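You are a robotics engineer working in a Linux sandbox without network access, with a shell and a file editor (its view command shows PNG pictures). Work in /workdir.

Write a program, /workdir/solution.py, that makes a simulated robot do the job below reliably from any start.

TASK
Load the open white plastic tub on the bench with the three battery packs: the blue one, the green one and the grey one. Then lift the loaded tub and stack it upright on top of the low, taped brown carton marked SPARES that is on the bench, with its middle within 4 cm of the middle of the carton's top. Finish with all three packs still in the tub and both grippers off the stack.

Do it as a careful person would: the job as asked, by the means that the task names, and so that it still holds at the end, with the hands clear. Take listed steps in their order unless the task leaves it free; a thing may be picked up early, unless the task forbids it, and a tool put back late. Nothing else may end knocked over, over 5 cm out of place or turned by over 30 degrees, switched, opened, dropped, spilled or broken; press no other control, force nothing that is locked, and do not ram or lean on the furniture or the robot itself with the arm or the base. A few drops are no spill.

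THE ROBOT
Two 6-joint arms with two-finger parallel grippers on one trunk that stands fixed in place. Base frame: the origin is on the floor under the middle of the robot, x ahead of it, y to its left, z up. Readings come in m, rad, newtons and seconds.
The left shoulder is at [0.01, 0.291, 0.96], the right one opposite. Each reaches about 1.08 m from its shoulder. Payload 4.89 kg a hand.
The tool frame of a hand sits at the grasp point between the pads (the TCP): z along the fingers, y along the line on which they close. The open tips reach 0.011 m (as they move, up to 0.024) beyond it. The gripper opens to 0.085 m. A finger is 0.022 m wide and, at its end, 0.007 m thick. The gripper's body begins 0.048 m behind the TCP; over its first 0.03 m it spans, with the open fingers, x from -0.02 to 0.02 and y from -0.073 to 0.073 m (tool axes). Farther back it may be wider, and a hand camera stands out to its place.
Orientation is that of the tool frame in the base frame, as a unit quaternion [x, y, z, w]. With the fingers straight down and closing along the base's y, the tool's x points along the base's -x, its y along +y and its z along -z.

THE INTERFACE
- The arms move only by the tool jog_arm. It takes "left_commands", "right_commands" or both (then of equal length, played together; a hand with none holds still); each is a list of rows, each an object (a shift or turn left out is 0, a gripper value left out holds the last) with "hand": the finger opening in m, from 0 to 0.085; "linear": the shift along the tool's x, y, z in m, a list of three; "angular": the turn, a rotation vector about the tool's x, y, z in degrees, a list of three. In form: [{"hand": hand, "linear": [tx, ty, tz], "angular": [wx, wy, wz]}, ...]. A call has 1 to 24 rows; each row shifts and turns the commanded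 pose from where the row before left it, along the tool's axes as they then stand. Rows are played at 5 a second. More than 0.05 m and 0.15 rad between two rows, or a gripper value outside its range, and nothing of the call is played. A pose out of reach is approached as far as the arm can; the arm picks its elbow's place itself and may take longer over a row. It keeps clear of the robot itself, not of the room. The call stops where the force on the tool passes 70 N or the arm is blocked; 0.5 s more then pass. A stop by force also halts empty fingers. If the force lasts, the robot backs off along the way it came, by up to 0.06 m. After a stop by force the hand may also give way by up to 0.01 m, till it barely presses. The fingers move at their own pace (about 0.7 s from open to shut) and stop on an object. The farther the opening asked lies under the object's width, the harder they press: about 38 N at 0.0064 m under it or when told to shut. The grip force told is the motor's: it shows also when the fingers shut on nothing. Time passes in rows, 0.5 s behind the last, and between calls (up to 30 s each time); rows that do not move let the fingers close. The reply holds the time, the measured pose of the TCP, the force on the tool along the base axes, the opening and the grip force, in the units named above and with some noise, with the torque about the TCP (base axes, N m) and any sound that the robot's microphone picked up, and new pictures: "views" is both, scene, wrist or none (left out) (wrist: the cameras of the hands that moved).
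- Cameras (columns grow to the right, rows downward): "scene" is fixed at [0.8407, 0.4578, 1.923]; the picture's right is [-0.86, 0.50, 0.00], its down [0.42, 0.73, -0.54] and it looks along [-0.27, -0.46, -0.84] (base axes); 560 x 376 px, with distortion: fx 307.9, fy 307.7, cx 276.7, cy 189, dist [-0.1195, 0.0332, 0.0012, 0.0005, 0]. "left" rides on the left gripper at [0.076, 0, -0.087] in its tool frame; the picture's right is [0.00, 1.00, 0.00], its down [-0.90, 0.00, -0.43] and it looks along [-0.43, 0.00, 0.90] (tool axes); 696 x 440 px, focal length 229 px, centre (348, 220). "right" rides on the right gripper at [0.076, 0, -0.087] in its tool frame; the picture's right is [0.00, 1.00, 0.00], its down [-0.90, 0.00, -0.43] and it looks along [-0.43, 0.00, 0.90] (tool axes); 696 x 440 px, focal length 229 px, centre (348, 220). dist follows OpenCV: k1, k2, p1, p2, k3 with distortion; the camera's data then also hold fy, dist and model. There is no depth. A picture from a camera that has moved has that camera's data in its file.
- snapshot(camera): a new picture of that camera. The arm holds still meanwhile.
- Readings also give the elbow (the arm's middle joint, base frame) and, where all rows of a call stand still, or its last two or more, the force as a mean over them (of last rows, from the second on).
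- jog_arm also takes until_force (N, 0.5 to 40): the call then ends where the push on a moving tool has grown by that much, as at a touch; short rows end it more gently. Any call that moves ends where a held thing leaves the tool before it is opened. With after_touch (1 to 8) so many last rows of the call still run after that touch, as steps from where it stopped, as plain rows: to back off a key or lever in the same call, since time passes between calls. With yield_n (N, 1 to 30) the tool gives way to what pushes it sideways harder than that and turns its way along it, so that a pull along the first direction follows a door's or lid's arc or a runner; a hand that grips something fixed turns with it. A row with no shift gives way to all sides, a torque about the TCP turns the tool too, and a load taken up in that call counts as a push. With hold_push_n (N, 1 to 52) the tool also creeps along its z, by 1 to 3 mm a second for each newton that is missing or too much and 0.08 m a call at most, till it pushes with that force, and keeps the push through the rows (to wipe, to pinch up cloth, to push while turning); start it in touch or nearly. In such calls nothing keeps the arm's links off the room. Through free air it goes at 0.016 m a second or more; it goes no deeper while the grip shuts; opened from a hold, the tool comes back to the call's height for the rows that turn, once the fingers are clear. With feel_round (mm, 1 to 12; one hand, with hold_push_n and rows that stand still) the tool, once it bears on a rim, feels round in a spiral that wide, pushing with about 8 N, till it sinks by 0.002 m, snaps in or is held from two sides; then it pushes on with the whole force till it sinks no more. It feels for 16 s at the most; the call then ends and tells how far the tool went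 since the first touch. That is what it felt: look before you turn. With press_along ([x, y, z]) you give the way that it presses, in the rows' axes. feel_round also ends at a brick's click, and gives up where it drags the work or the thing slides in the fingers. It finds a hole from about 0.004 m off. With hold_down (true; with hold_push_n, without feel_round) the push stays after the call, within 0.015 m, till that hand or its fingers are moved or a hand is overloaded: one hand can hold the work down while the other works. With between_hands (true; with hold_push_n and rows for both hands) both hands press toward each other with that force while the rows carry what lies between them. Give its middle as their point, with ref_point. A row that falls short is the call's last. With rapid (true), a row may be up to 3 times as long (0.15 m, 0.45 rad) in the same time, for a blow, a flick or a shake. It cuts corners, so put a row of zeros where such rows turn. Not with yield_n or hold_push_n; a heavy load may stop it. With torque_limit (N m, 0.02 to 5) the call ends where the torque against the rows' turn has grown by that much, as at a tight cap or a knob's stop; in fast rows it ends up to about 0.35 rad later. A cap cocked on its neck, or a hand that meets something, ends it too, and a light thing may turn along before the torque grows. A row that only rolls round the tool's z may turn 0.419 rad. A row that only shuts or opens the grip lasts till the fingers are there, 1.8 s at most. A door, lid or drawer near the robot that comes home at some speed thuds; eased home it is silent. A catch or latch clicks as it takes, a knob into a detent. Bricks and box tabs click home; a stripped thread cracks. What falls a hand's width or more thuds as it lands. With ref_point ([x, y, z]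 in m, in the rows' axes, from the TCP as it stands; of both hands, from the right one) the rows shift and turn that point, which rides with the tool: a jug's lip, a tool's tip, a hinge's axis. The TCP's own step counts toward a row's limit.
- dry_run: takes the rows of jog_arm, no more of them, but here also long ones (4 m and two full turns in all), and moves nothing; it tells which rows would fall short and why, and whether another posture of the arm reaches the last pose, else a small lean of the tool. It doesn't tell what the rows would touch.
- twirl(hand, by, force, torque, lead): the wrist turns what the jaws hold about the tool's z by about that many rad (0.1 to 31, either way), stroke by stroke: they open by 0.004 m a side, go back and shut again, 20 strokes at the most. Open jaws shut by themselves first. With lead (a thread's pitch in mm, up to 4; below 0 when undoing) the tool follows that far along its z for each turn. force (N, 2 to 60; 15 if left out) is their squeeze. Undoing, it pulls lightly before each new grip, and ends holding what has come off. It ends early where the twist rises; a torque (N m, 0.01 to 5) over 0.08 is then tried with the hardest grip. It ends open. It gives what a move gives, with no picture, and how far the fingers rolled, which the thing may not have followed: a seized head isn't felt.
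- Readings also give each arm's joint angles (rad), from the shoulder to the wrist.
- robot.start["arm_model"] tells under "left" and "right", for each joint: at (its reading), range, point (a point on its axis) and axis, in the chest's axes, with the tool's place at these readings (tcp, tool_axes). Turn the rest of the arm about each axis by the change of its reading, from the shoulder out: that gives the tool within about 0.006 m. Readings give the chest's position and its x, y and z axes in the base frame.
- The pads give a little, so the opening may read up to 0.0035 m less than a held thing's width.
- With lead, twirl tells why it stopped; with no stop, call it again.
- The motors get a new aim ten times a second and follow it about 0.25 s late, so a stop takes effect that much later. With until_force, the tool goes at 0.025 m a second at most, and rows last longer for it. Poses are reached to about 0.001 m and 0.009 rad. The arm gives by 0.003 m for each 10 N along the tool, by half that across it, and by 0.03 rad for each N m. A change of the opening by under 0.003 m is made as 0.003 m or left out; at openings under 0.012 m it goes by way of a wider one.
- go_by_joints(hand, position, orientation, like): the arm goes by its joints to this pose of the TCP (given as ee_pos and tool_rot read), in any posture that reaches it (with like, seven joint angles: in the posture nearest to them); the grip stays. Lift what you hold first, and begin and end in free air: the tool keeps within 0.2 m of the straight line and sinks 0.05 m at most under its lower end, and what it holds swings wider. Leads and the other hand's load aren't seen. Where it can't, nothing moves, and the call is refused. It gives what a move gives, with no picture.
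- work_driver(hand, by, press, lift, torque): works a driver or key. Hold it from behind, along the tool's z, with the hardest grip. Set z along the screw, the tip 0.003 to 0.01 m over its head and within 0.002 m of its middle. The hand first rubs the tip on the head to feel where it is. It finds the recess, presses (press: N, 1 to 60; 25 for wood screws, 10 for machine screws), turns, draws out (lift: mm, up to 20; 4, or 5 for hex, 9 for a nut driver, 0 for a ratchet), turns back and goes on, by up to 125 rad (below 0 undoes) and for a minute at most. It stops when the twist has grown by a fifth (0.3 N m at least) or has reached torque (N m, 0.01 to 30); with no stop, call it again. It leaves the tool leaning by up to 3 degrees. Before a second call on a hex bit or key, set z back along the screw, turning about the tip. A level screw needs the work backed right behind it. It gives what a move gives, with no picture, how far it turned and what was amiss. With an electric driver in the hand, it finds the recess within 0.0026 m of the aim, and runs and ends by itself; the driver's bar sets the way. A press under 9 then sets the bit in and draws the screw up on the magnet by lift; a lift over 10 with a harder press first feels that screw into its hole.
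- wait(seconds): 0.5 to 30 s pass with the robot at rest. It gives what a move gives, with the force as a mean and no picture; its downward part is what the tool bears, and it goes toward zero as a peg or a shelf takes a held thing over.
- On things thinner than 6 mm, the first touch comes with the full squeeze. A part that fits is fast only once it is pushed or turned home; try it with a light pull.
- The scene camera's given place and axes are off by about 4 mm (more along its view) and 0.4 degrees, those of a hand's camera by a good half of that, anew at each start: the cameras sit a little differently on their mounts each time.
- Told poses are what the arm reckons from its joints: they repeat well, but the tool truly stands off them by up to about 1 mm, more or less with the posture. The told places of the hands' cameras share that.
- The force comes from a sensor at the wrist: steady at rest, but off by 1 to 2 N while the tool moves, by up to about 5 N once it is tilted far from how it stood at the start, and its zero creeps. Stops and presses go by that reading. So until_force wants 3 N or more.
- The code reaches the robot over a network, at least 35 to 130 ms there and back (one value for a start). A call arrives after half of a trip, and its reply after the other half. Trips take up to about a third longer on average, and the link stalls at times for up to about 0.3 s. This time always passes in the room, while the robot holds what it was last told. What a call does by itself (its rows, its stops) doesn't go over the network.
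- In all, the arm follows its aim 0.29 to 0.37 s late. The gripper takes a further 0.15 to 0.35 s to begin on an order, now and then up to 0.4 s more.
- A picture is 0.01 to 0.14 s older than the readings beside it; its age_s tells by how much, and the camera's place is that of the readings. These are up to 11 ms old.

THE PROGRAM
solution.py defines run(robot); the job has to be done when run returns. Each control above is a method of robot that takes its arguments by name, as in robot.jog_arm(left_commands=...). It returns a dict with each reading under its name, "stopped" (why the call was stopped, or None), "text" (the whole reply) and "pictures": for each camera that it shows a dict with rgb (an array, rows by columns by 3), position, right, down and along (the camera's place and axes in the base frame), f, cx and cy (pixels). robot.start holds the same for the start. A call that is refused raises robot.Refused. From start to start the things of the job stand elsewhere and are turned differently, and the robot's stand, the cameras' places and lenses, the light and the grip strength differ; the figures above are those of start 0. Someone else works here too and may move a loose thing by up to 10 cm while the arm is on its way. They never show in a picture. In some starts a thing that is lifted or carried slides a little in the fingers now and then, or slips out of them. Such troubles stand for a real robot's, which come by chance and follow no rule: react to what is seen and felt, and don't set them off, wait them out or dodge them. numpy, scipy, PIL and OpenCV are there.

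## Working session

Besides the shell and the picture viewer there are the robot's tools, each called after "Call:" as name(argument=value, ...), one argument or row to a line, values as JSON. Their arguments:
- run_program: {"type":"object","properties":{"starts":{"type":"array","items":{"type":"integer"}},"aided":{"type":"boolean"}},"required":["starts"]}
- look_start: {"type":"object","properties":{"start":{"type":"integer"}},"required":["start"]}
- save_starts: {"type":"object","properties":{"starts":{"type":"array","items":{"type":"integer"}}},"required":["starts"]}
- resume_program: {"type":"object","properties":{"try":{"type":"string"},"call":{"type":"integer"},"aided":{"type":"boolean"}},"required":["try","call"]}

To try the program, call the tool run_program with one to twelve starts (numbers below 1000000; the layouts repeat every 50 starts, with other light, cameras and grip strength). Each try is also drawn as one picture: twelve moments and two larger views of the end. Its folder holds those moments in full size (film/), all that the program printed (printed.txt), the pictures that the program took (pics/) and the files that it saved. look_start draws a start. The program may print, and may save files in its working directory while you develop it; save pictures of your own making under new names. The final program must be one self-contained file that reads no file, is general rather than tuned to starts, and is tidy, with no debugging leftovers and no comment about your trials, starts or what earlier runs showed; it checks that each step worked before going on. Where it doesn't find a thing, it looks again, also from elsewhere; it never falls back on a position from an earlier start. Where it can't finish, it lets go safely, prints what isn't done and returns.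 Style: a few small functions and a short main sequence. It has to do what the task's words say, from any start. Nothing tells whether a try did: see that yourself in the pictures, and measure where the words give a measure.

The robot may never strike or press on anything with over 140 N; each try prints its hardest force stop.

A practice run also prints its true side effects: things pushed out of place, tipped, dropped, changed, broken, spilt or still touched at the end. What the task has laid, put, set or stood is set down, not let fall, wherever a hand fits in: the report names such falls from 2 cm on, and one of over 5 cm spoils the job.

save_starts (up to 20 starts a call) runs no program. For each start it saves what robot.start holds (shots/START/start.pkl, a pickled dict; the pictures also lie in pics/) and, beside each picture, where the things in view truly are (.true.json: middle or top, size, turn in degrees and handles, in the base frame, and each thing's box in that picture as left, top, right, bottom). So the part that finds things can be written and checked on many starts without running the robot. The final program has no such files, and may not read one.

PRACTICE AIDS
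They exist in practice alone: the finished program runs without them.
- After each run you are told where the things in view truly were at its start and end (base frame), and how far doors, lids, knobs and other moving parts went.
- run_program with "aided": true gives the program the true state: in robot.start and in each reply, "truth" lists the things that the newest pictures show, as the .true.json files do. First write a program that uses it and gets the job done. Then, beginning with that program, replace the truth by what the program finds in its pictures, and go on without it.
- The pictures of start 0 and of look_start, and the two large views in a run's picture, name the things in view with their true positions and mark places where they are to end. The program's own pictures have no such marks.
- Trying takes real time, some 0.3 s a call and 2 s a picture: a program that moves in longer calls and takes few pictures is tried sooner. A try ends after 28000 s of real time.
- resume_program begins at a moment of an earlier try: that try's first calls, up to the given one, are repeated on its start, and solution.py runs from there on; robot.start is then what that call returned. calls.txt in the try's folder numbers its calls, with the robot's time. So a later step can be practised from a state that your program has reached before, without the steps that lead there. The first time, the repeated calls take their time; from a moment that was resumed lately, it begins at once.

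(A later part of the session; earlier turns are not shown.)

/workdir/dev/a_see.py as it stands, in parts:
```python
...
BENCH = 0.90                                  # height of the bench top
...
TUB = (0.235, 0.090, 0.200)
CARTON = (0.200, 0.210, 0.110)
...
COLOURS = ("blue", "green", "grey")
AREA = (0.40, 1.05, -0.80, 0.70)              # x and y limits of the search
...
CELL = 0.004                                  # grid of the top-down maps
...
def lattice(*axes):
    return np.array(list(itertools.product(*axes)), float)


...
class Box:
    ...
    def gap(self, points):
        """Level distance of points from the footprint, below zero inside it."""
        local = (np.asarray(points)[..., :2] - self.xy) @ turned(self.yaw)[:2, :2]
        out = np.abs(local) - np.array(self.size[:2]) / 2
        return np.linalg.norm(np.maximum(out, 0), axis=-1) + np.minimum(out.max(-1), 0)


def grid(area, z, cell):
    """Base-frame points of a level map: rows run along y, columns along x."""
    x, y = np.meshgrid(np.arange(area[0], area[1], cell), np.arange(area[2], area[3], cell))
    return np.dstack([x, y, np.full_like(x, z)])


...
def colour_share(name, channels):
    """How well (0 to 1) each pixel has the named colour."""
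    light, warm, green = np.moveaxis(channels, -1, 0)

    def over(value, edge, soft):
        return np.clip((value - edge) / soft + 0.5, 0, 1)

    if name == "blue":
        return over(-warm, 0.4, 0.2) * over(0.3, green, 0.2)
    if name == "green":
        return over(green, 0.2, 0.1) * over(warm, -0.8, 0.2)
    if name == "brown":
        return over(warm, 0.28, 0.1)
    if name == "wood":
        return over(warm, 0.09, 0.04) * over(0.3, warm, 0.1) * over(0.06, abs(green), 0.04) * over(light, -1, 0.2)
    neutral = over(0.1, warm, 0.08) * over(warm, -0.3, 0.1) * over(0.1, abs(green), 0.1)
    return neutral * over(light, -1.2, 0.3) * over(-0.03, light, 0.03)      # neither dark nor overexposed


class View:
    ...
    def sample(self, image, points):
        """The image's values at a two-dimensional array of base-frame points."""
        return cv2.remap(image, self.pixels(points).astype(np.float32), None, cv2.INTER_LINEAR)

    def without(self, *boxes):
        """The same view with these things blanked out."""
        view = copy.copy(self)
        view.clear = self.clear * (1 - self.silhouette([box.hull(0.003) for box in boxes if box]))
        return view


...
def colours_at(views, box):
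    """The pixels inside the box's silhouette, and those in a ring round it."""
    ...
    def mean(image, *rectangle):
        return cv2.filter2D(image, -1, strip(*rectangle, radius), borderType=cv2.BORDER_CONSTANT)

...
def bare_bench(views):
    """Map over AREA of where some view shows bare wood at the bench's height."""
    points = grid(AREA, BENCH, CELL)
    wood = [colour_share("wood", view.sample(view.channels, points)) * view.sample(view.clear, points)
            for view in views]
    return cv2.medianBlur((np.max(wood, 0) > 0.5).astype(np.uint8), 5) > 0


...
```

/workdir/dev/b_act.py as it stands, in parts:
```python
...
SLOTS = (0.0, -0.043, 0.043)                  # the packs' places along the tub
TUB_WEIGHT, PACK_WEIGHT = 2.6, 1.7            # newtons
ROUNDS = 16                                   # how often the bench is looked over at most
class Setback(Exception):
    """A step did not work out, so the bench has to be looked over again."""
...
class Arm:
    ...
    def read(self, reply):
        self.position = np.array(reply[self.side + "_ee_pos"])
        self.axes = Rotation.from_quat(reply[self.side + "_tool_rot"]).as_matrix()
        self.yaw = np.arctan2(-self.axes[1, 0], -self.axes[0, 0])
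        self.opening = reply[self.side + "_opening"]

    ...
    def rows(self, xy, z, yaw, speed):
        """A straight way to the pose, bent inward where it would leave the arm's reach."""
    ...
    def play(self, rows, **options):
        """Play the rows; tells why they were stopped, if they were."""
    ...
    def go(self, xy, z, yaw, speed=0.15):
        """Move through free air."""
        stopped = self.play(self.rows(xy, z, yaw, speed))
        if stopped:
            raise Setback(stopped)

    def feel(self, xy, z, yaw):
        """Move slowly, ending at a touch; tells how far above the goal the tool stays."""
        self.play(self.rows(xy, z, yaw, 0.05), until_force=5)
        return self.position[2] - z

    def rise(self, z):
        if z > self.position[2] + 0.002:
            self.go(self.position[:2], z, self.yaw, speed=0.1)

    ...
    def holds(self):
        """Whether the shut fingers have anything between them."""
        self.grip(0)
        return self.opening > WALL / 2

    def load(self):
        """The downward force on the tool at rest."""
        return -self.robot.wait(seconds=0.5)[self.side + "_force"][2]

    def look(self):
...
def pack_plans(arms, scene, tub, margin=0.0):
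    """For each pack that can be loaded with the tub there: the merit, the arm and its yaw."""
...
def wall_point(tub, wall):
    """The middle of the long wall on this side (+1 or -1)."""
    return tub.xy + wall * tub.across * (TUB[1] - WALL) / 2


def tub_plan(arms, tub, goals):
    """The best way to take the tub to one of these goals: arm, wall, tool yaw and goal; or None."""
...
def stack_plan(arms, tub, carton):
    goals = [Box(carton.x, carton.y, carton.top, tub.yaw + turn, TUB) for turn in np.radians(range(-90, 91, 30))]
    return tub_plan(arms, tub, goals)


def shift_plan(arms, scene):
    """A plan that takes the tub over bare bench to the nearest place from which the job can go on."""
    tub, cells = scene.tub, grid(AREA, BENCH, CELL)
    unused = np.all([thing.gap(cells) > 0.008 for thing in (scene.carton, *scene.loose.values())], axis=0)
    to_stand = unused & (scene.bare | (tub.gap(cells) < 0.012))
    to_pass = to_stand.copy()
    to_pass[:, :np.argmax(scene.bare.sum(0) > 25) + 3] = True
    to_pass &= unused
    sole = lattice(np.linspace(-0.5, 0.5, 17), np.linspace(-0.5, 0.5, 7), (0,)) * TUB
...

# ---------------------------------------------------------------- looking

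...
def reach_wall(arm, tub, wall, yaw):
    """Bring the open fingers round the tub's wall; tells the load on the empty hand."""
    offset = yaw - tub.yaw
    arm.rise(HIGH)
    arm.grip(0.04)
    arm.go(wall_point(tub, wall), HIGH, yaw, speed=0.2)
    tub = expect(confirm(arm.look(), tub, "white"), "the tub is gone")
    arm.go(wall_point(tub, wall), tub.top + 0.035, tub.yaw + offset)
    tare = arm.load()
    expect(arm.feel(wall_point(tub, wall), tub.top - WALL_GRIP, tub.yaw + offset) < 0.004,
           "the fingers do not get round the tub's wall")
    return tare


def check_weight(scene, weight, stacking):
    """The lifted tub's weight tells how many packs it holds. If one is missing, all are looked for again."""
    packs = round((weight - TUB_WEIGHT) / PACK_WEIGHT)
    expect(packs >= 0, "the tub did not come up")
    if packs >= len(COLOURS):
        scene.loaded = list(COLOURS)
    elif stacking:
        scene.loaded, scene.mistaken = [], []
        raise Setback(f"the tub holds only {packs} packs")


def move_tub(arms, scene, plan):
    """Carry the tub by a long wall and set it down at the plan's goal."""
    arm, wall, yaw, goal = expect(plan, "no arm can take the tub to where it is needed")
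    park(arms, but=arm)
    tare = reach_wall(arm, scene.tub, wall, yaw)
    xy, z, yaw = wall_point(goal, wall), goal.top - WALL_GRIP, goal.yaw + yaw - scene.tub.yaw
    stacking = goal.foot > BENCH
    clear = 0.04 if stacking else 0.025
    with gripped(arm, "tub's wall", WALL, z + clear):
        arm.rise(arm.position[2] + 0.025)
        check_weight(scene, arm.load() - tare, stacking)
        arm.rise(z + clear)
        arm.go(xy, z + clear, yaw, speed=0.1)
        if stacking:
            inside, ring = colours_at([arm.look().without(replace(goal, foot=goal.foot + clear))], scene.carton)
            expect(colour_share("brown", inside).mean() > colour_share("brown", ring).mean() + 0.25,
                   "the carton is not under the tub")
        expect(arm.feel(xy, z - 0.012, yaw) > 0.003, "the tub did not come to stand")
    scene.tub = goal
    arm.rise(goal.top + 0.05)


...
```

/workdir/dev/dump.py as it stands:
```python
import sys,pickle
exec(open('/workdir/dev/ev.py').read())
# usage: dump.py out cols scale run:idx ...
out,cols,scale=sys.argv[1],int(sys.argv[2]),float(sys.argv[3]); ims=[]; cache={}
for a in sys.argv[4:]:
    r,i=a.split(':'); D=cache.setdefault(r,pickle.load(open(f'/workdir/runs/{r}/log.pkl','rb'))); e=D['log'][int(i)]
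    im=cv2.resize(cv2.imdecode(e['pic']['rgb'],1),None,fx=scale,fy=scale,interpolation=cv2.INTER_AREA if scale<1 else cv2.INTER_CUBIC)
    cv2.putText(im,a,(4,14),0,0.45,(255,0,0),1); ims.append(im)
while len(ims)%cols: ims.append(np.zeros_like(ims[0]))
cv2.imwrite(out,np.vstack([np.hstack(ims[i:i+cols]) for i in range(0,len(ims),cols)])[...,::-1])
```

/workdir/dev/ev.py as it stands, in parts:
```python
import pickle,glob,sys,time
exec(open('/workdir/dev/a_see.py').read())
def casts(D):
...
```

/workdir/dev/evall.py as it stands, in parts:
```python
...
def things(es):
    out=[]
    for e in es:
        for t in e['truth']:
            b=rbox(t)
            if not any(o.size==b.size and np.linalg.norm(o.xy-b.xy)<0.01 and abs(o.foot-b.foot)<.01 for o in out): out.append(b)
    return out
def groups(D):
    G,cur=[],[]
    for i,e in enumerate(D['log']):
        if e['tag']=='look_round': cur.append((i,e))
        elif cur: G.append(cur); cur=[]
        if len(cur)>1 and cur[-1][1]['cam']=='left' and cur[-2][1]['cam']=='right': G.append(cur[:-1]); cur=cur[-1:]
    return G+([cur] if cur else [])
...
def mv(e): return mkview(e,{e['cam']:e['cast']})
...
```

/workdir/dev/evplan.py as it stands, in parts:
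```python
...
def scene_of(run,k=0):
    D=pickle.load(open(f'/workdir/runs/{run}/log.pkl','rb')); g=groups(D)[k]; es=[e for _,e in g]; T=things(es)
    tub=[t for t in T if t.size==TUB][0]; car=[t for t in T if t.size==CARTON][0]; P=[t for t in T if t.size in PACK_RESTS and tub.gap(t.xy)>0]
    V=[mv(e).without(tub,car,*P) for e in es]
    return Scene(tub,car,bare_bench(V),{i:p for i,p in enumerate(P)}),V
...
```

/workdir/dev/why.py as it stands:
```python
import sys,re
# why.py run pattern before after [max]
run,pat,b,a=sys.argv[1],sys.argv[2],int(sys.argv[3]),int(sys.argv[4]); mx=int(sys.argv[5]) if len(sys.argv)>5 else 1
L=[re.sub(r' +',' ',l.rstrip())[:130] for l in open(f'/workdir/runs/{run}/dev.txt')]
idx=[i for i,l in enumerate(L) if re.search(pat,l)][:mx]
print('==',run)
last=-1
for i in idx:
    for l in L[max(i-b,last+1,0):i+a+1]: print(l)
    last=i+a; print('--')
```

```bash
cd /workdir; for d in runs/010_start*; do echo ${d#runs/010_} $(grep WEIGHT $d/dev.txt | awk '{print $2"/"$4}'); done; grep -v "   at \|TRUTH\|look \|find" runs/010_start29/dev.txt | cut -c1-150; python3 dev/why.py 010_start29 WEIGHT 6 3 1; grep -v "   at \|look " runs/010_start32/dev.txt | cut -c1-110 | grep -v "find confirm" | sed -n 1,62p | grep -v "TRUTH pack.*1\.1"
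```

```text
start22 8.30/3
start24 4.60/1 6.00/2 7.10/3
start25 7.30/3
start26 7.50/3
start27 3.40/0 6.00/2 7.50/3
start28 3.50/0 7.30/3
start29 7.30/2
start30 7.50/3
start31 4.50/1 -2.60/3 7.20/3
start32
start33 7.50/3
start34 7.70/3
>> survey []
>> load_pack ['right', 'grey']
>> load_pack ['right', 'blue']
>> survey []
>> shift_plan []
>> move_tub []
   WEIGHT 7.30 loaded 2 stacking False
 152.4 jog_arm ["stopped in row 4 (right hand): the force on the tool changed by as much as was asked; the commanded pose now lies on the row's line, 
>> load_pack ['left', 'green']
 187.6 jog_arm ['heard: thud']
== 010_start29
 146.3 TRUTH tub [0.71, -0.083, 1.0] 102.0 tilt 0 [0.9, 1.1]
 146.3 TRUTH pack [0.712, -0.082, 0.931] -168.0 tilt 0 [0.904, 0.959]
 147.5 at r [0.6661, -0.0894, 1.0988] 0.0029 F [0.4, 0.0, -6.1] M [0.04, 0.32, -0.01]
 147.5 TRUTH pack [0.717, -0.124, 0.956] 12.0 tilt 1 [0.928, 0.984]
 147.5 TRUTH tub [0.709, -0.082, 1.025] 102.0 tilt 1 [0.924, 1.125]
 147.5 TRUTH pack [0.71, -0.082, 0.956] -168.0 tilt 1 [0.928, 0.984]
 WEIGHT 7.30 loaded 2 stacking False
 150.2 at r [0.6075, -0.06, 1.0995] 0.0029 F [0.2, 0.0, -5.1] M [0.04, 0.3, -0.02]
 150.2 TRUTH pack [0.659, -0.096, 0.958] 11.0 tilt 1 [0.93, 0.986]
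 150.2 TRUTH tub [0.651, -0.054, 1.026] 101.0 tilt 1 [0.925, 1.127]
--
>> survey []
   2.9    TRUTH pack [0.581, 0.003, 0.927] -175.0 tilt 0 [0.9, 0.955]
   2.9    TRUTH  tub [0.675, -0.138, 1.0] -143.0 tilt 0 [0.9, 1.1]
   2.9    TRUTH pack [0.728, 0.203, 0.927] -69.0 tilt 0 [0.9, 0.955]
   2.9    TRUTH pack [0.643, 0.154, 0.927] -29.0 tilt 0 [0.9, 0.955]
   2.9    TRUTH  box [0.67, -0.37, 0.955] -90.0 tilt 0 [0.9, 1.01]
       find survey white 0.71 other 0.10 (0.6743 -0.1400 f0.9023 y37.5 h0.200)
       find survey brown 0.74 other 0.47 (0.6693 -0.3712 f0.8981 y-89.7 h0.110)
       find survey blue 0.94 other 0.41 (0.5785 0.0015 f0.9015 y5.4 h0.055)
       find survey green 0.86 other 0.30 (0.7258 0.2017 f0.9011 y-69.6 h0.055)
       find survey grey 0.79 other 0.11 (0.6420 0.1525 f0.9019 y-28.8 h0.055)
>> load_pack ['right', 'blue']
  48.1    TRUTH pack [0.581, 0.001, 0.928] -174.0 tilt 0 [0.9, 0.955]
  62.1    TRUTH pack [0.674, -0.139, 0.988] 127.0 tilt 0 [0.96, 1.016]
  64.3    TRUTH pack [0.673, -0.138, 0.931] 128.0 tilt 0 [0.904, 0.959]
>> load_pack ['right', 'grey']
  83.0    TRUTH pack [0.642, 0.153, 0.927] -29.0 tilt 0 [0.9, 0.955]
  84.6 jog_arm ['stopped in row 5 (right hand): the held thing left the tool; the commanded pose is now the me
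  84.6    TRUTH pack [0.642, 0.154, 0.927] -31.0 tilt 0 [0.9, 0.955]
!! SETBACK load_pack stopped in row 5 (right hand): the held thing left the tool; the commanded pose is now th
>> survey []
       find survey white 0.81 other 0.20 (0.6743 -0.1400 f0.9019 y37.4 h0.200)
       find survey brown 0.89 other 0.41 (0.6698 -0.3712 f0.8978 y-89.6 h0.110)
       find survey green 0.89 other 0.17 (0.7265 0.2027 f0.9004 y-69.6 h0.055)
       find survey grey 0.80 other 0.32 (0.6420 0.1535 f0.9004 y-30.9 h0.055)
>> load_pack ['right', 'grey']
 162.9    TRUTH pack [0.64, 0.152, 0.927] -32.0 tilt 0 [0.9, 0.955]
 177.3    TRUTH pack [0.638, -0.163, 0.987] -52.0 tilt 0 [0.959, 1.015]
 178.2    TRUTH pack [0.638, -0.163, 0.986] -52.0 tilt 0 [0.959, 1.014]
 179.5    TRUTH pack [0.638, -0.163, 0.931] -51.0 tilt 0 [0.904, 0.959]
>> survey []
       find survey white 0.85 other 0.14 (0.6738 -0.1400 f0.9023 y37.7 h0.200)
       find survey brown 0.86 other 0.44 (0.6690 -0.3710 f0.8981 y-89.7 h0.110)
       find survey green 0.86 other 0.24 (0.7255 0.2025 f0.9019 y-69.2 h0.055)
>> shift_plan []
>> move_tub []
!! SETBACK move_tub no arm can take the tub to where it is needed
>> survey []
       find survey white 0.82 other 0.21 (0.6740 -0.1400 f0.9019 y37.4 h0.200)
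       find survey brown 0.88 other 0.42 (0.6698 -0.3715 f0.8974 y-89.9 h0.110)
       find survey green 0.88 other 0.24 (0.7273 0.2030 f0.8996 y-69.6 h0.055)
>> shift_plan []
>> move_tub []
!! SETBACK move_tub no arm can take the tub to where it is needed
>> survey []
       find survey white 0.84 other 0.20 (0.6743 -0.1397 f0.9015 y37.5 h0.200)
       find survey brown 0.89 other 0.42 (0.6698 -0.3712 f0.8974 y-89.7 h0.110)
       find survey green 0.89 other 0.20 (0.7270 0.2030 f0.8996 y-69.2 h0.055)
>> shift_plan []
>> move_tub []
!! SETBACK move_tub no arm can take the tub to where it is needed
>> survey []
       find survey white 0.83 other 0.19 (0.6743 -0.1395 f0.9019 y37.5 h0.200)
       find survey brown 0.90 other 0.42 (0.6698 -0.3710 f0.8978 y-89.7 h0.110)
       find survey green 0.88 other 0.24 (0.7273 0.2027 f0.8993 y-69.6 h0.055)
>> shift_plan []
```

```bash
cd /workdir; cat dev/evplan.py
```

```text
__name__='x'
exec(open('/workdir/dev/evall.py').read()); exec(open('/workdir/dev/b_act.py').read())
if os.environ.get('PATCH'): exec(open(os.environ['PATCH']).read())
class R0: start=pickle.load(open('/workdir/shots/0/start.pkl','rb'))
arms=[Arm(R0,'left'),Arm(R0,'right')]
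def scene_of(run,k=0):
    D=pickle.load(open(f'/workdir/runs/{run}/log.pkl','rb')); g=groups(D)[k]; es=[e for _,e in g]; T=things(es)
    tub=[t for t in T if t.size==TUB][0]; car=[t for t in T if t.size==CARTON][0]; P=[t for t in T if t.size in PACK_RESTS and tub.gap(t.xy)>0]
    V=[mv(e).without(tub,car,*P) for e in es]
    return Scene(tub,car,bare_bench(V),{i:p for i,p in enumerate(P)}),V
def picture(sc,goal=None):
    im=np.dstack([sc.bare*120+40]*3).astype(np.uint8); im=cv2.resize(im,None,fx=2,fy=2,interpolation=cv2.INTER_NEAREST)
    for b,c in [(sc.tub,(255,255,255)),(sc.carton,(0,140,255)),(goal,(0,255,0))]+[(p,(255,80,0)) for p in sc.loose.values()]:
        if b: cv2.polylines(im,[((b.place(np.array([[-1,-1,0],[1,-1,0],[1,1,0],[-1,1,0]])*b.size/2)[:,:2]-AREA[::2])/CELL*2).astype(np.int32)],True,c,1)
    for a in arms:
        for z,m,c in ((1.184,.017,(0,0,255)),(1.135,0,(255,0,255))): cv2.circle(im,tuple(((a.base[:2]-AREA[::2])/CELL*2).astype(int)),int((a.spare_reach(a.base[:2],z)-m)/CELL*2),c,1)
    return im[130:630,20:280]
if 'show' in sys.argv:
    ims=[]
    for a in sys.argv[2:]:
        r,k=a.split(':'); sc,V=scene_of(r,int(k))
        while True:
            pl=pack_plans(arms,sc,sc.tub)
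            if not pl: break
            del sc.loose[list(pl)[0]]
        t0=time.time(); p=shift_plan(arms,sc) if sc.loose else None; print(a,len(sc.loose),p and (p[0].side,np.round(p[3].xy-sc.tub.xy,3),round(np.degrees(p[3].yaw-sc.tub.yaw))),'%.1f s'%(time.time()-t0)); ims.append(picture(sc,p and p[3]))
    cv2.imwrite('/tmp/m.png',np.hstack(ims))
```

```bash
cd /workdir; python3 dev/evplan.py show 010_start32:2 010_start32:3 010_start29:1 010_start24:1; python3 - <<'E'
import pickle
D=pickle.load(open('/workdir/runs/010_start32/log.pkl','rb'))
print([(i,e['cam'][0],e['cast'].round(2).tolist()) for i,e in enumerate(D['log'][:4])])
E
python3 dev/dump.py /tmp/m2.png 2 0.8 010_start32:0 010_start32:1 010_start32:2 010_start32:3
```

```text
010_start32:2 1 None 0.3 s
010_start32:3 1 None 0.3 s
010_start29:1 1 ('right', array([-0.06,  0.03]), 0) 0.0 s
010_start24:1 2 ('right', array([ 0.015, -0.015]), -15) 0.4 s
[(0, 'l', [0.0, -0.05000000074505806, 0.019999999552965164]), (1, 'l', [0.0, -0.05000000074505806, 0.019999999552965164]), (2, 'r', [0.0, -0.1599999964237213, 0.009999999776482582]), (3, 'r', [0.0, -0.1599999964237213, 0.009999999776482582])]
```

View /tmp/m.png

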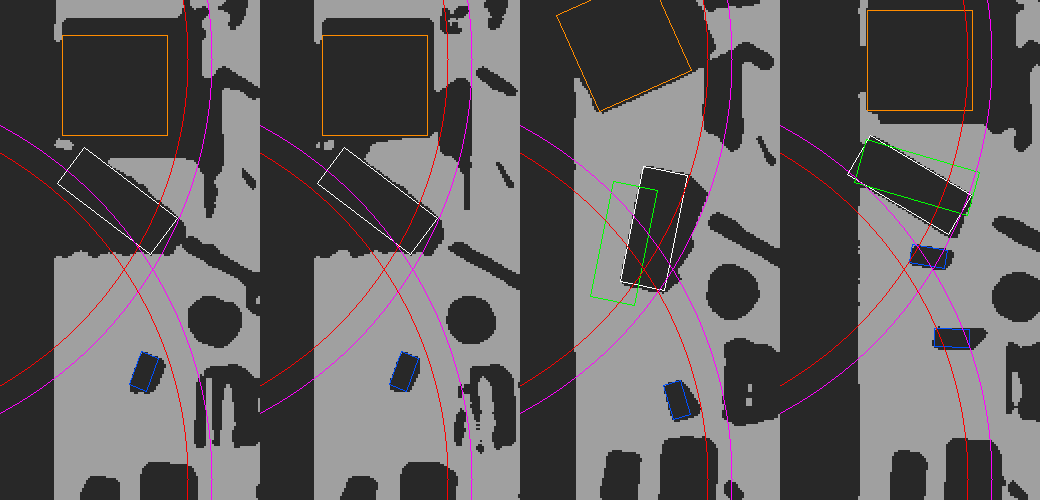

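View /tmp/m2.png

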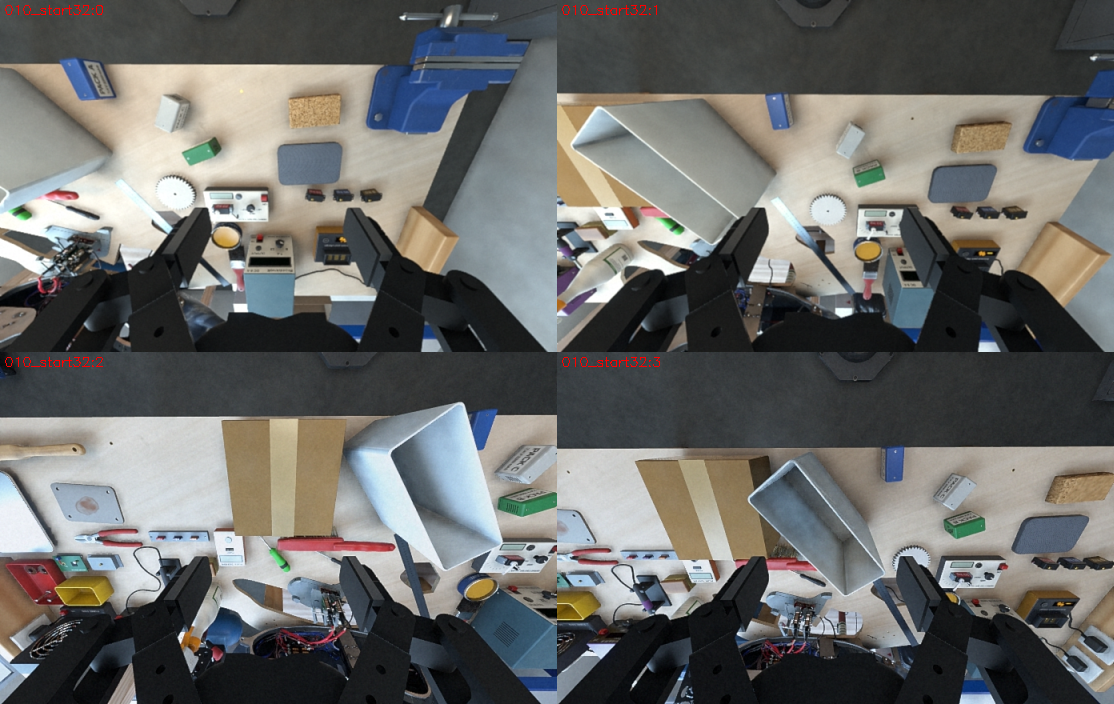

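```bash
cd /workdir; cat > dev/rect.py <<'E'
import sys; args=sys.argv[1:]; sys.argv=sys.argv[:1]
exec(open('/workdir/dev/evplan.py').read())
r,k=args[0].split(':'); sc,V=scene_of(r,int(k)); P=grid(AREA,BENCH,CELL/1.5)[100:480,20:200]; rows=[]
for v in V[:4]:
    c=v.sample(v.clear,P)[...,None]; ch=v.sample(v.channels,P)
    a=(v.sample(v.rgb,P)*(.3+.7*c)).astype(np.uint8)[...,::-1]; w=cv2.applyColorMap(np.clip(ch[...,1]/.3*255,0,255).astype(np.uint8),cv2.COLORMAP_JET)
    g=np.dstack([colour_share('wood',ch)*255]*3).astype(np.uint8); rows.append(np.vstack([a,w,g]))
cv2.imwrite('/tmp/m.png',np.hstack(rows))
E
python3 dev/rect.py 010_start32:2
```

```text
(no output)
```

View /tmp/m.png

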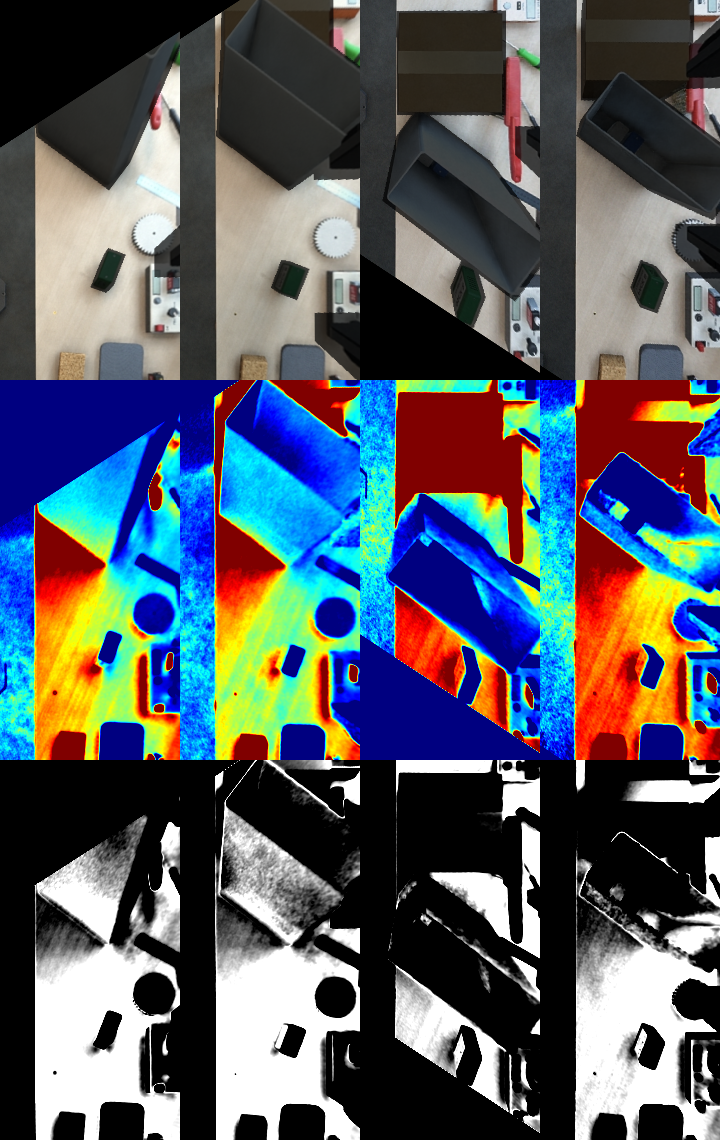

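```bash
cd /workdir; cat > dev/warm.py <<'E'
import sys; args=sys.argv[1:]; sys.argv=sys.argv[:1]
exec(open('/workdir/dev/evplan.py').read())
def job(r):
    D=pickle.load(open(r+'/log.pkl','rb')); es=[e for _,e in groups(D)[0]]; T=things(es); V=[mv(e) for e in es]
    tub=[t for t in T if t.size==TUB][0]; car=[t for t in T if t.size==CARTON][0]; P=grid(AREA,BENCH,CELL); W=[v.without(*T) for v in V]
    bare=bare_bench(W); x0=AREA[0]+CELL*np.argmax(bare.sum(0)>25)
    free=(P[...,0]>x0+.01)&(P[...,0]<x0+.22)&(P[...,1]>-.35)&(P[...,1]<.3)
    S=np.array([np.where(v.sample(v.clear,P)[...,None]>.99,v.sample(v.channels,P),np.nan) for v in W])[:,free]
    seen=~np.isnan(S[...,0]).all(0); S=S[:,seen]
    i,_=colours_at([v.without(tub) for v in V],car)
    return '%s warm lo %.2f hi %.2f green %.2f light %.2f | bare %.2f | carton p10 %.2f med %.2f'%(r[-7:],np.percentile(np.nanmax(S[...,1],0),1),np.percentile(np.nanmin(S[...,1],0),99),np.percentile(np.nanmin(abs(S[...,2]),0),99),np.percentile(np.nanmax(S[...,0],0),1),bare[free][seen].mean(),*np.percentile(i[:,1],[10,50]))
runs=sorted(r for p in args for r in glob.glob(f'/workdir/runs/{p}_start*') if os.path.exists(r+'/log.pkl'))
print('\n'.join(Pool().map(job,runs,1)))
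E
python3 dev/warm.py 008 009 010
```

```text
Traceback (most recent call last):
  File "/workdir/dev/warm.py", line 13, in <module>
    print('\n'.join(Pool().map(job,runs,1)))
                    ~~~~~~~~~~^^^^^^^^^^^^
_pickle.PicklingError: Can't pickle <function job at 0x7fa21fe93740>: import of module 'x' failed
```

```bash
cd /workdir; sed -i "s/^def job(r):/__name__='__main__'\ndef job(r):/" dev/warm.py; python3 dev/warm.py 008 009 010 | sort -k6 -n | awk 'NR<=4 || NR>22'
```

```text
start19 warm lo 0.10 hi 0.20 green 0.01 light -0.85 | bare 0.99 | carton p10 0.39 med 0.57
start34 warm lo 0.13 hi 0.22 green 0.01 light -0.72 | bare 1.00 | carton p10 0.44 med 0.63
start13 warm lo 0.13 hi 0.23 green 0.01 light -0.82 | bare 1.00 | carton p10 0.41 med 0.62
start14 warm lo 0.11 hi 0.23 green 0.01 light -0.81 | bare 1.00 | carton p10 0.41 med 0.62
start15 warm lo 0.09 hi 0.27 green 0.01 light -0.86 | bare 0.99 | carton p10 0.40 med 0.60
start17 warm lo 0.09 hi 0.27 green 0.01 light -0.61 | bare 0.99 | carton p10 0.35 med 0.57
start18 warm lo 0.04 hi 0.28 green 0.01 light -1.00 | bare 0.94 | carton p10 0.42 med 0.61
start25 warm lo 0.11 hi 0.28 green 0.01 light -0.60 | bare 1.00 | carton p10 0.42 med 0.62
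start28 warm lo 0.11 hi 0.28 green 0.01 light -0.87 | bare 0.99 | carton p10 0.41 med 0.62
_start3 warm lo 0.09 hi 0.29 green 0.01 light -0.76 | bare 0.99 | carton p10 0.28 med 0.57
_start5 warm lo 0.16 hi 0.29 green 0.01 light -0.74 | bare 0.99 | carton p10 0.35 med 0.62
start10 warm lo 0.08 hi 0.29 green 0.01 light -0.97 | bare 0.97 | carton p10 0.34 med 0.55
start29 warm lo 0.11 hi 0.29 green 0.01 light -0.80 | bare 0.99 | carton p10 0.41 med 0.61
_start0 warm lo 0.13 hi 0.30 green 0.01 light -0.85 | bare 0.98 | carton p10 0.39 med 0.63
start20 warm lo 0.07 hi 0.30 green 0.01 light -0.66 | bare 0.96 | carton p10 0.35 med 0.60
start33 warm lo 0.11 hi 0.32 green 0.01 light -0.86 | bare 0.98 | carton p10 0.39 med 0.59
start32 warm lo 0.09 hi 0.36 green 0.01 light -0.84 | bare 0.81 | carton p10 0.35 med 0.58
_start7 warm lo 0.09 hi 0.37 green 0.01 light -1.01 | bare 0.91 | carton p10 0.39 med 0.60
```

```bash
cd /workdir; grep -n "wait" runs/010_start29/calls.txt | cut -c1-200; sed -n '/wait/,+3p' runs/010_start29/calls.txt | head -8 | cut -c1-160; cat dev/a_see.py dev/b_act.py > solution.py; cat >> solution.py <<'E'

def run(robot):
    arm = Arm(robot, "right") if "arm_model" in robot.start else None
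    if arm is None:
        robot.start["arm_model"] = {"right": {"point": [[0.01, -0.291, 0]]}}; robot.start.setdefault("chest position", [0, 0, 0.96]); arm = Arm(robot, "right")
    def w(tag, secs):
        R = [robot.wait(seconds=s) for s in secs]
        print(tag, [r["right_force"][2] for r in R], [round(float(np.hypot(*r["right_moment"][:2])), 2) for r in R])
    S = [.5, .5, .5, .5, 1, 1, 2, 2, 4]
    w("hover", S)
    p = arm.position
    for k in range(2):
        arm.go(p[:2], p[2] + 0.02, arm.yaw); arm.go(p[:2], p[2], arm.yaw); w("hover again", S)
    arm.feel(p[:2], 1.075, arm.yaw); w("down", S)
    arm.holds(); w("shut", S)
    arm.rise(1.1); w("up", S)
    for k in range(2):
        arm.rise(arm.position[2] + 0.01); w("up more", S)
    print(robot.wait(seconds=1)["text"][-700:])
E
```

```text
62:62 141.4 s wait
66:66 148.6 s wait
62 141.4 s wait
63 144.7 s jog_arm
64 146.3 s jog_arm
65 147.5 s jog_arm
66 148.6 s wait
67 150.2 s jog_arm
68 152.4 s jog_arm
69 153.8 s jog_arm
```

Call:
resume_program(
  try="010_start29",
  call=61,
)

```text
start 29: the program ran to its end; ended at 294 s after 82 calls; force stops 0; side effects: white tub is still touched; picture: runs/011_start29/film.png
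truly, at the start (base frame, m): battery pack middle [0.627, 0.1, 0.927], turned 71.0 degrees; storage tub middle [0.708, -0.083, 1.0], turned 101.0 degrees; battery pack middle [0.754, 0.26, 0.927], turned -107.0 degrees; battery pack middle [0.612, 0.217, 0.927], turned -83.0 degrees; cardboard box middle [0.648, -0.454, 0.955], turned 156.0 degrees
truly, at the end (base frame, m): battery pack middle [0.717, -0.125, 0.977], turned 11.0 degrees; storage tub middle [0.709, -0.084, 1.045], turned 101.0 degrees; battery pack middle [0.754, 0.26, 0.927], turned -107.0 degrees; battery pack middle [0.71, -0.083, 0.977], turned -169.0 degrees; cardboard box middle [0.648, -0.454, 0.955], turned 156.0 degrees; drive gear middle [0.855, 0.05, 0.907], turned -90.0 degrees; vice jaw middle [0.561, 0.62, 0.97], slid to 0.0 (shut 0.0, open 0.08); vice screw bar middle [0.486, 0.62, 0.946], turned to 0.0 degrees (shut 0.0, open 200.0); hand brush middle [0.828, -0.29, 0.939], turned -90.0 degrees; screwdriver middle [0.906, -0.273, 0.906], turned -119.0 degrees; servo horn middle [0.891, 0.171, 0.958], turned to 22.0 degrees (shut -70.0, open 70.0); sweep key middle [0.85, 0.228, 0.934], slid to -0.0 (shut 0.0, open 0.002); sanding block middle [0.64, 0.41, 0.915], turned -85.0 degrees; servo tester middle [0.885, 0.22, 0.927], turned -90.0 degrees; servo dial middle [0.879, 0.259, 0.943], turned to 0.0 degrees (shut 0.0, open 120.0); steel rule middle [1.04, 0.019, 0.901], turned -151.0 degrees
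truly, parts that move: servo tester switch slides from 0 (shut) to 10 (open) mm: 0 at the start, 0 to 0 on the way, 0 at the end; vice jaw slides from 0 (shut) to 80 (open) mm: 0 at the start, 0 to 0 on the way, 0 at the end; servo dial turns from 0 (shut) to 120 (open) degrees: 0 at the start, 0 to 0 on the way, 0 at the end; sweep key slides from 0 (shut) to 2 (open) mm: -0 at the start, -0 to -0 on the way, -0 at the end; servo horn turns from -70 (shut) to 70 (open) degrees: 22 at the start, 22 to 22 on the way, 22 at the end; vice screw bar turns from 0 (shut) to 200 (open) degrees: 0 at the start, 0 to 0 on the way, 0 at the end
hover [0.8, 0.8, 1.0, 0.5, 0.6, 1.0, 0.8, 0.4, 0.9] [0.06, 0.04, 0.01, 0.04, 0.04, 0.02, 0.04, 0.04, 0.04]
hover again [0.4, 0.4, 0.5, 0.3, 0.3, 0.4, 0.1, 0.2, 0.2] [0.07, 0.08, 0.06, 0.05, 0.09, 0.1, 0.09, 0.08, 0.08]
hover again [0.4, 0.0, 0.5, 0.1, -0.1, 0.2, 0.2, 0.3, 0.2] [0.04, 0.03, 0.02, 0.04, 0.01, 0.03, 0.03, 0.06, 0.0]
down [0.3, 0.5, 0.4, 0.4, 0.3, 0.3, 0.4, 0.1, 0.3] [0.02, 0.01, 0.06, 0.04, 0.03, 0.04, 0.03, 0.04, 0.04]
shut [0.1, 0.4, 0.3, 0.3, 0.1, 0.0, 0.4, 0.4, 0.2] [0.02, 0.04, 0.06, 0.04, 0.03, 0.06, 0.04, 0.06, 0.03]
up [-6.2, -6.1, -6.0, -6.0, -5.9, -5.6, -5.8, -5.6, -5.9] [0.31, 0.28, 0.29, 0.29, 0.24, 0.24, 0.22, 0.29, 0.28]
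up more [-5.8, -5.9, -6.0, -5.7, -6.0, -5.8, -5.9, -5.8, -6.0] [0.24, 0.32, 0.26, 0.23, 0.24, 0.22, 0.27, 0.21, 0.25]
up more [-6.4, -6.2, -6.5, -6.4, -6.4, -6.0, -6.3, -6.5, -6.1] [0.3, 0.3, 0.26, 0.3, 0.27, 0.31, 0.31, 0.34, 0.27]
left_force: [0.2, -0.2, 0.2]
left_mean force: [-0.04, -0.14, -0.06]
left_moment: [0.03, 0.01, 0.01]
left_opening: 0.0852
left_gripper_force: 0.0
left_joint angles: [-0.653, -0.199, 0.0, 1.445, 1.25, 1.569, -0.654]
left_elbow: [-0.002, 0.364, 1.3771]
right_ee_pos: [0.6661, -0.0913, 1.1198]
right_tool_rot: [0.773, -0.635, 0.002, 0.002]
right_force: [0.5, 0.1, -6.6]
right_mean force: [0.36, -0.12, -6.23]
right_moment: [0.0, 0.32, -0.02]
right_opening: 0.0029
right_gripper_force: 32.0
right_joint angles: [0.304, 0.45, 0.0, 1.072, 1.522, 1.576, -1.464]
right_elbow: [0.234, -0.3579, 1.343]
chest position: [0.0001, 0.0001, 0.96]
chest axes: [[1.0, 0.0, -0.0001], [0.0, 1.0, 0.0], [0.0001, 0.0, 1.0]]
```

```bash
cd /workdir; cat dev/a_see.py dev/b_act.py > solution.py; cat >> solution.py <<'E'

def run(robot):
    robot.start.setdefault("arm_model", {"right": {"point": [[0.01, -0.291, 0]]}}); arm = Arm(robot, "right")
    f = lambda s=.5: robot.wait(seconds=s)["right_mean force"][2]
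    def show(tag, v): print(tag, np.round(v, 1).tolist(), "mean %.2f sd %.2f" % (np.mean(v), np.std(v)))
    def moves(tag, d, n=12):
        v = []; p = arm.position
        for k in range(n):
            arm.play([{"linear": [0, 0, d * (-1) ** (k + 1)]}]); v.append(f())
        show(tag, v)
    show("still", [f() for _ in range(12)]); show("still3", [f(3) for _ in range(12)])
    moves("2mm", .002); moves("10mm", .01); moves("30mm", .03)
    arm.feel(arm.position[:2], 1.075, arm.yaw); arm.holds(); arm.rise(1.1)
    show("still", [f() for _ in range(12)]); moves("2mm", .002); moves("10mm", .01)
E
```

```text
(no output)
```

Call:
resume_program(
  try="010_start29",
  call=61,
)

```text
start 29: the program ran to its end; ended at 343 s after 159 calls; force stops 0; side effects: white tub is still touched; picture: runs/012_start29/film.png
truly, at the start (base frame, m): battery pack middle [0.627, 0.1, 0.927], turned 71.0 degrees; storage tub middle [0.708, -0.083, 1.0], turned 101.0 degrees; battery pack middle [0.754, 0.26, 0.927], turned -107.0 degrees; battery pack middle [0.612, 0.217, 0.927], turned -83.0 degrees; cardboard box middle [0.648, -0.454, 0.955], turned 156.0 degrees
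truly, at the end (base frame, m): battery pack middle [0.717, -0.126, 0.957], turned 11.0 degrees; storage tub middle [0.709, -0.084, 1.025], turned 101.0 degrees; battery pack middle [0.754, 0.26, 0.927], turned -107.0 degrees; battery pack middle [0.71, -0.084, 0.957], turned -169.0 degrees; cardboard box middle [0.648, -0.454, 0.955], turned 156.0 degrees; drive gear middle [0.855, 0.05, 0.907], turned -90.0 degrees; vice jaw middle [0.561, 0.62, 0.97], slid to 0.0 (shut 0.0, open 0.08); hand brush middle [0.828, -0.29, 0.939], turned -90.0 degrees; vice screw bar middle [0.486, 0.62, 0.946], turned to 0.0 degrees (shut 0.0, open 200.0); screwdriver middle [0.906, -0.273, 0.906], turned -119.0 degrees; servo horn middle [0.891, 0.171, 0.958], turned to 22.0 degrees (shut -70.0, open 70.0); sweep key middle [0.85, 0.228, 0.934], slid to -0.0 (shut 0.0, open 0.002); sanding block middle [0.64, 0.41, 0.915], turned -85.0 degrees; servo tester middle [0.885, 0.22, 0.927], turned -90.0 degrees; left board plug middle [1.045, -0.255, 1.004], turned -90.0 degrees; right board plug middle [1.037, -0.288, 1.001], turned -90.0 degrees
truly, parts that move: vice jaw slides from 0 (shut) to 80 (open) mm: 0 at the start, 0 to 0 on the way, 0 at the end; vice screw bar turns from 0 (shut) to 200 (open) degrees: 0 at the start, 0 to 0 on the way, 0 at the end; servo horn turns from -70 (shut) to 70 (open) degrees: 22 at the start, 22 to 22 on the way, 22 at the end; sweep key slides from 0 (shut) to 2 (open) mm: -0 at the start, -0 to -0 on the way, -0 at the end
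still [0.7, 0.7, 0.7, 0.7, 0.7, 0.7, 0.7, 0.7, 0.7, 0.7, 0.7, 0.6] mean 0.69 sd 0.02
still3 [0.6, 0.6, 0.6, 0.6, 0.7, 0.7, 0.7, 0.7, 0.7, 0.7, 0.7, 0.7] mean 0.67 sd 0.03
2mm [0.2, 0.3, -0.1, 0.1, -0.2, 0.3, -0.0, 0.2, 0.2, 0.3, -0.3, -0.0] mean 0.07 sd 0.20
10mm [-0.2, 0.4, -0.6, 0.2, -0.4, 0.5, -0.5, 0.2, -0.6, 0.4, -0.4, 0.6] mean -0.04 sd 0.45
30mm [-0.6, 0.5, -0.4, 0.4, -0.3, 0.4, -0.5, 0.5, -0.2, 0.5, -0.4, 0.3] mean 0.02 sd 0.42
still [-6.0, -6.0, -6.0, -6.0, -6.0, -6.0, -6.0, -6.0, -6.0, -6.0, -6.0, -6.0] mean -5.99 sd 0.02
2mm [-6.0, -5.9, -5.8, -5.6, -5.9, -5.6, -5.8, -5.5, -5.3, -5.3, -5.6, -5.4] mean -5.64 sd 0.22
10mm [-6.2, -5.0, -5.9, -5.1, -6.2, -5.0, -6.0, -5.2, -5.9, -5.1, -6.3, -5.2] mean -5.60 sd 0.49
```

```bash
cd /workdir; python3 - <<'E'
def rep(a,b):
    global s
    assert s.count(a)==1,(s.count(a),a); s=s.replace(a,b)
p='/workdir/dev/a_see.py'; s=open(p).read()
rep("return over(warm, 0.28, 0.1)","return over(warm, 0.38, 0.1)")
rep("over(warm, 0.09, 0.04) * over(0.3, warm, 0.1) * over(0.06, abs(green), 0.04) * over(light, -1, 0.2)","over(warm, 0.08, 0.04) * over(0.42, warm, 0.1) * over(0.05, abs(green), 0.04) * over(light, -1.1, 0.2)")
open(p,'w').write(s)
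p='/workdir/dev/b_act.py'; s=open(p).read()
rep("TUB_WEIGHT, PACK_WEIGHT = 2.6, 1.7 ","TUB_WEIGHT, PACK_WEIGHT = 2.6, 1.5 ")
rep('''    def load(self):
        """The downward force on the tool at rest."""
        return -self.robot.wait(seconds=0.5)[self.side + "_force"][2]
''','''    def weigh(self):
        """Rise a little, so that the sensor's play always lies the same way, and tell the load on the tool."""
        self.rise(self.position[2] + 0.025)
        return -self.robot.wait(seconds=0.5)[self.side + "_mean force"][2]
''')
rep('''    arm.go(wall_point(tub, wall), tub.top + 0.035, tub.yaw + offset)
    tare = arm.load()
''','''    arm.go(wall_point(tub, wall), tub.top + 0.03, tub.yaw + offset)
    tare = arm.weigh()
''')
rep('''        arm.rise(arm.position[2] + 0.025)
        check_weight(scene, arm.load() - tare, stacking)
''','''        check_weight(scene, arm.weigh() - tare, stacking)
''')
rep('''    if packs >= len(COLOURS):
        scene.loaded = list(COLOURS)
    elif stacking:
        scene.loaded, scene.mistaken = [], []
        raise Setback(f"the tub holds only {packs} packs")
''','''    if stacking and packs < len(COLOURS):
        scene.loaded, scene.mistaken = [], []
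        raise Setback(f"the tub holds only {packs} packs")
    if stacking:
        scene.loaded = list(COLOURS)
''')
rep(s[s.index('def shift_plan'):s.index('# ---------------------------------------------------------------- looking')],'''def shift_costs(scene, moves):
    """For each move of the tub (x, y, yaw): its length, plus a toll for what isn't bare bench on its way."""
    tub, cells = scene.tub, grid(AREA, BENCH, CELL)
    toll = np.where(scene.bare | (tub.gap(cells) < 0.012), 0, 10).astype(np.float32)
    for thing in (scene.carton, *scene.loose.values()):
        toll[thing.gap(cells) < 0.008] = 1000
    sole, tolls = lattice(np.linspace(-0.5, 0.5, 17), np.linspace(-0.5, 0.5, 7), (0,)) * TUB, []
    for part in np.linspace(0.2, 1, 5):
        turns = Rotation.from_euler("z", tub.yaw + part * moves[:, 2:]).as_matrix()
        points = (sole @ turns.transpose(0, 2, 1))[..., :2] + tub.xy + part * moves[:, None, :2]
        places = ((points - AREA[::2]) / CELL).astype(np.float32)
        tolls.append(cv2.remap(toll, places, None, cv2.INTER_NEAREST, borderValue=10).mean(1))
    return np.linalg.norm(moves * (1, 1, 0.08), axis=1) + np.max(tolls, 0)


def shift_plan(arms, scene):
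    """A plan that takes the tub over bare bench to a near place from which the job can go on; or None."""
    def use(tub):
        """The share of what is due that can be done with the tub there."""
        if scene.loose:
            return len(pack_plans(arms, scene, tub, margin=0.012)) / len(scene.loose)
        return stack_plan(arms, replace(tub, foot=BENCH + 0.02), scene.carton) is not None

    moves = lattice(np.arange(-0.21, 0.22, 0.015), np.arange(-0.3, 0.31, 0.015), np.radians(range(-90, 91, 15)))
    costs, best, most = shift_costs(scene, moves), None, -0.6
    for cost, (dx, dy, turn) in zip(np.sort(costs), moves[np.argsort(costs)]):
        if 0.4 - cost < most:
            break
        goal = replace(scene.tub, x=scene.tub.x + dx, y=scene.tub.y + dy, yaw=scene.tub.yaw + turn)
        share = use(goal)
        if share and 0.4 * share - cost > most and (plan := tub_plan(arms, scene.tub, [goal])):
            best, most = plan, 0.4 * share - cost
    return best


''')
open(p,'w').write(s)
E
cat dev/ev5.py; python3 dev/evplan.py show 010_start32:2 010_start29:1 010_start24:1 010_start27:0 008_start7:0 009_start18:0
```

```text
__name__='x'
exec(open('/workdir/dev/evall.py').read()); exec(open('/workdir/dev/b_act.py').read())
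for r in sorted(glob.glob('/workdir/runs/%s_start*'%sys.argv[1])):
    D=pickle.load(open(r+'/log.pkl','rb'))
    for i,e in enumerate(D['log']):
        if e['tag']!='move_tub' or e['opening']>.01 or e['tcp'][2]<1.2: continue
        T=things([e]); tub=[t for t in T if t.size==TUB][0]; car=things(D['log'][:4]); car=[t for t in car if t.size==CARTON][0]; v=mv(e).without(tub)
        f=lambda r:[np.subtract(*colour_match([v],replace(car,x=car.x+r*np.cos(a),y=car.y+r*np.sin(a)),'brown')) for a in np.arange(8)*np.pi/4]
        print(r[-11:],i,'5mm %.2f 10mm %.2f | 9cm'%(min(f(.005)),min(f(.01))),np.round(f(.09),2)); break
010_start32:2 1 ('right', array([-0.045,  0.06 ]), 30) 0.3 s
010_start29:1 1 ('right', array([-0.06,  0.03]), 0) 0.2 s
010_start24:1 2 ('right', array([ 0.015, -0.015]), -15) 0.3 s
010_start27:0 3 ('right', array([-0.045,  0.   ]), 75) 0.2 s
008_start7:0 0 None 0.0 s
009_start18:0 0 None 0.0 s
```

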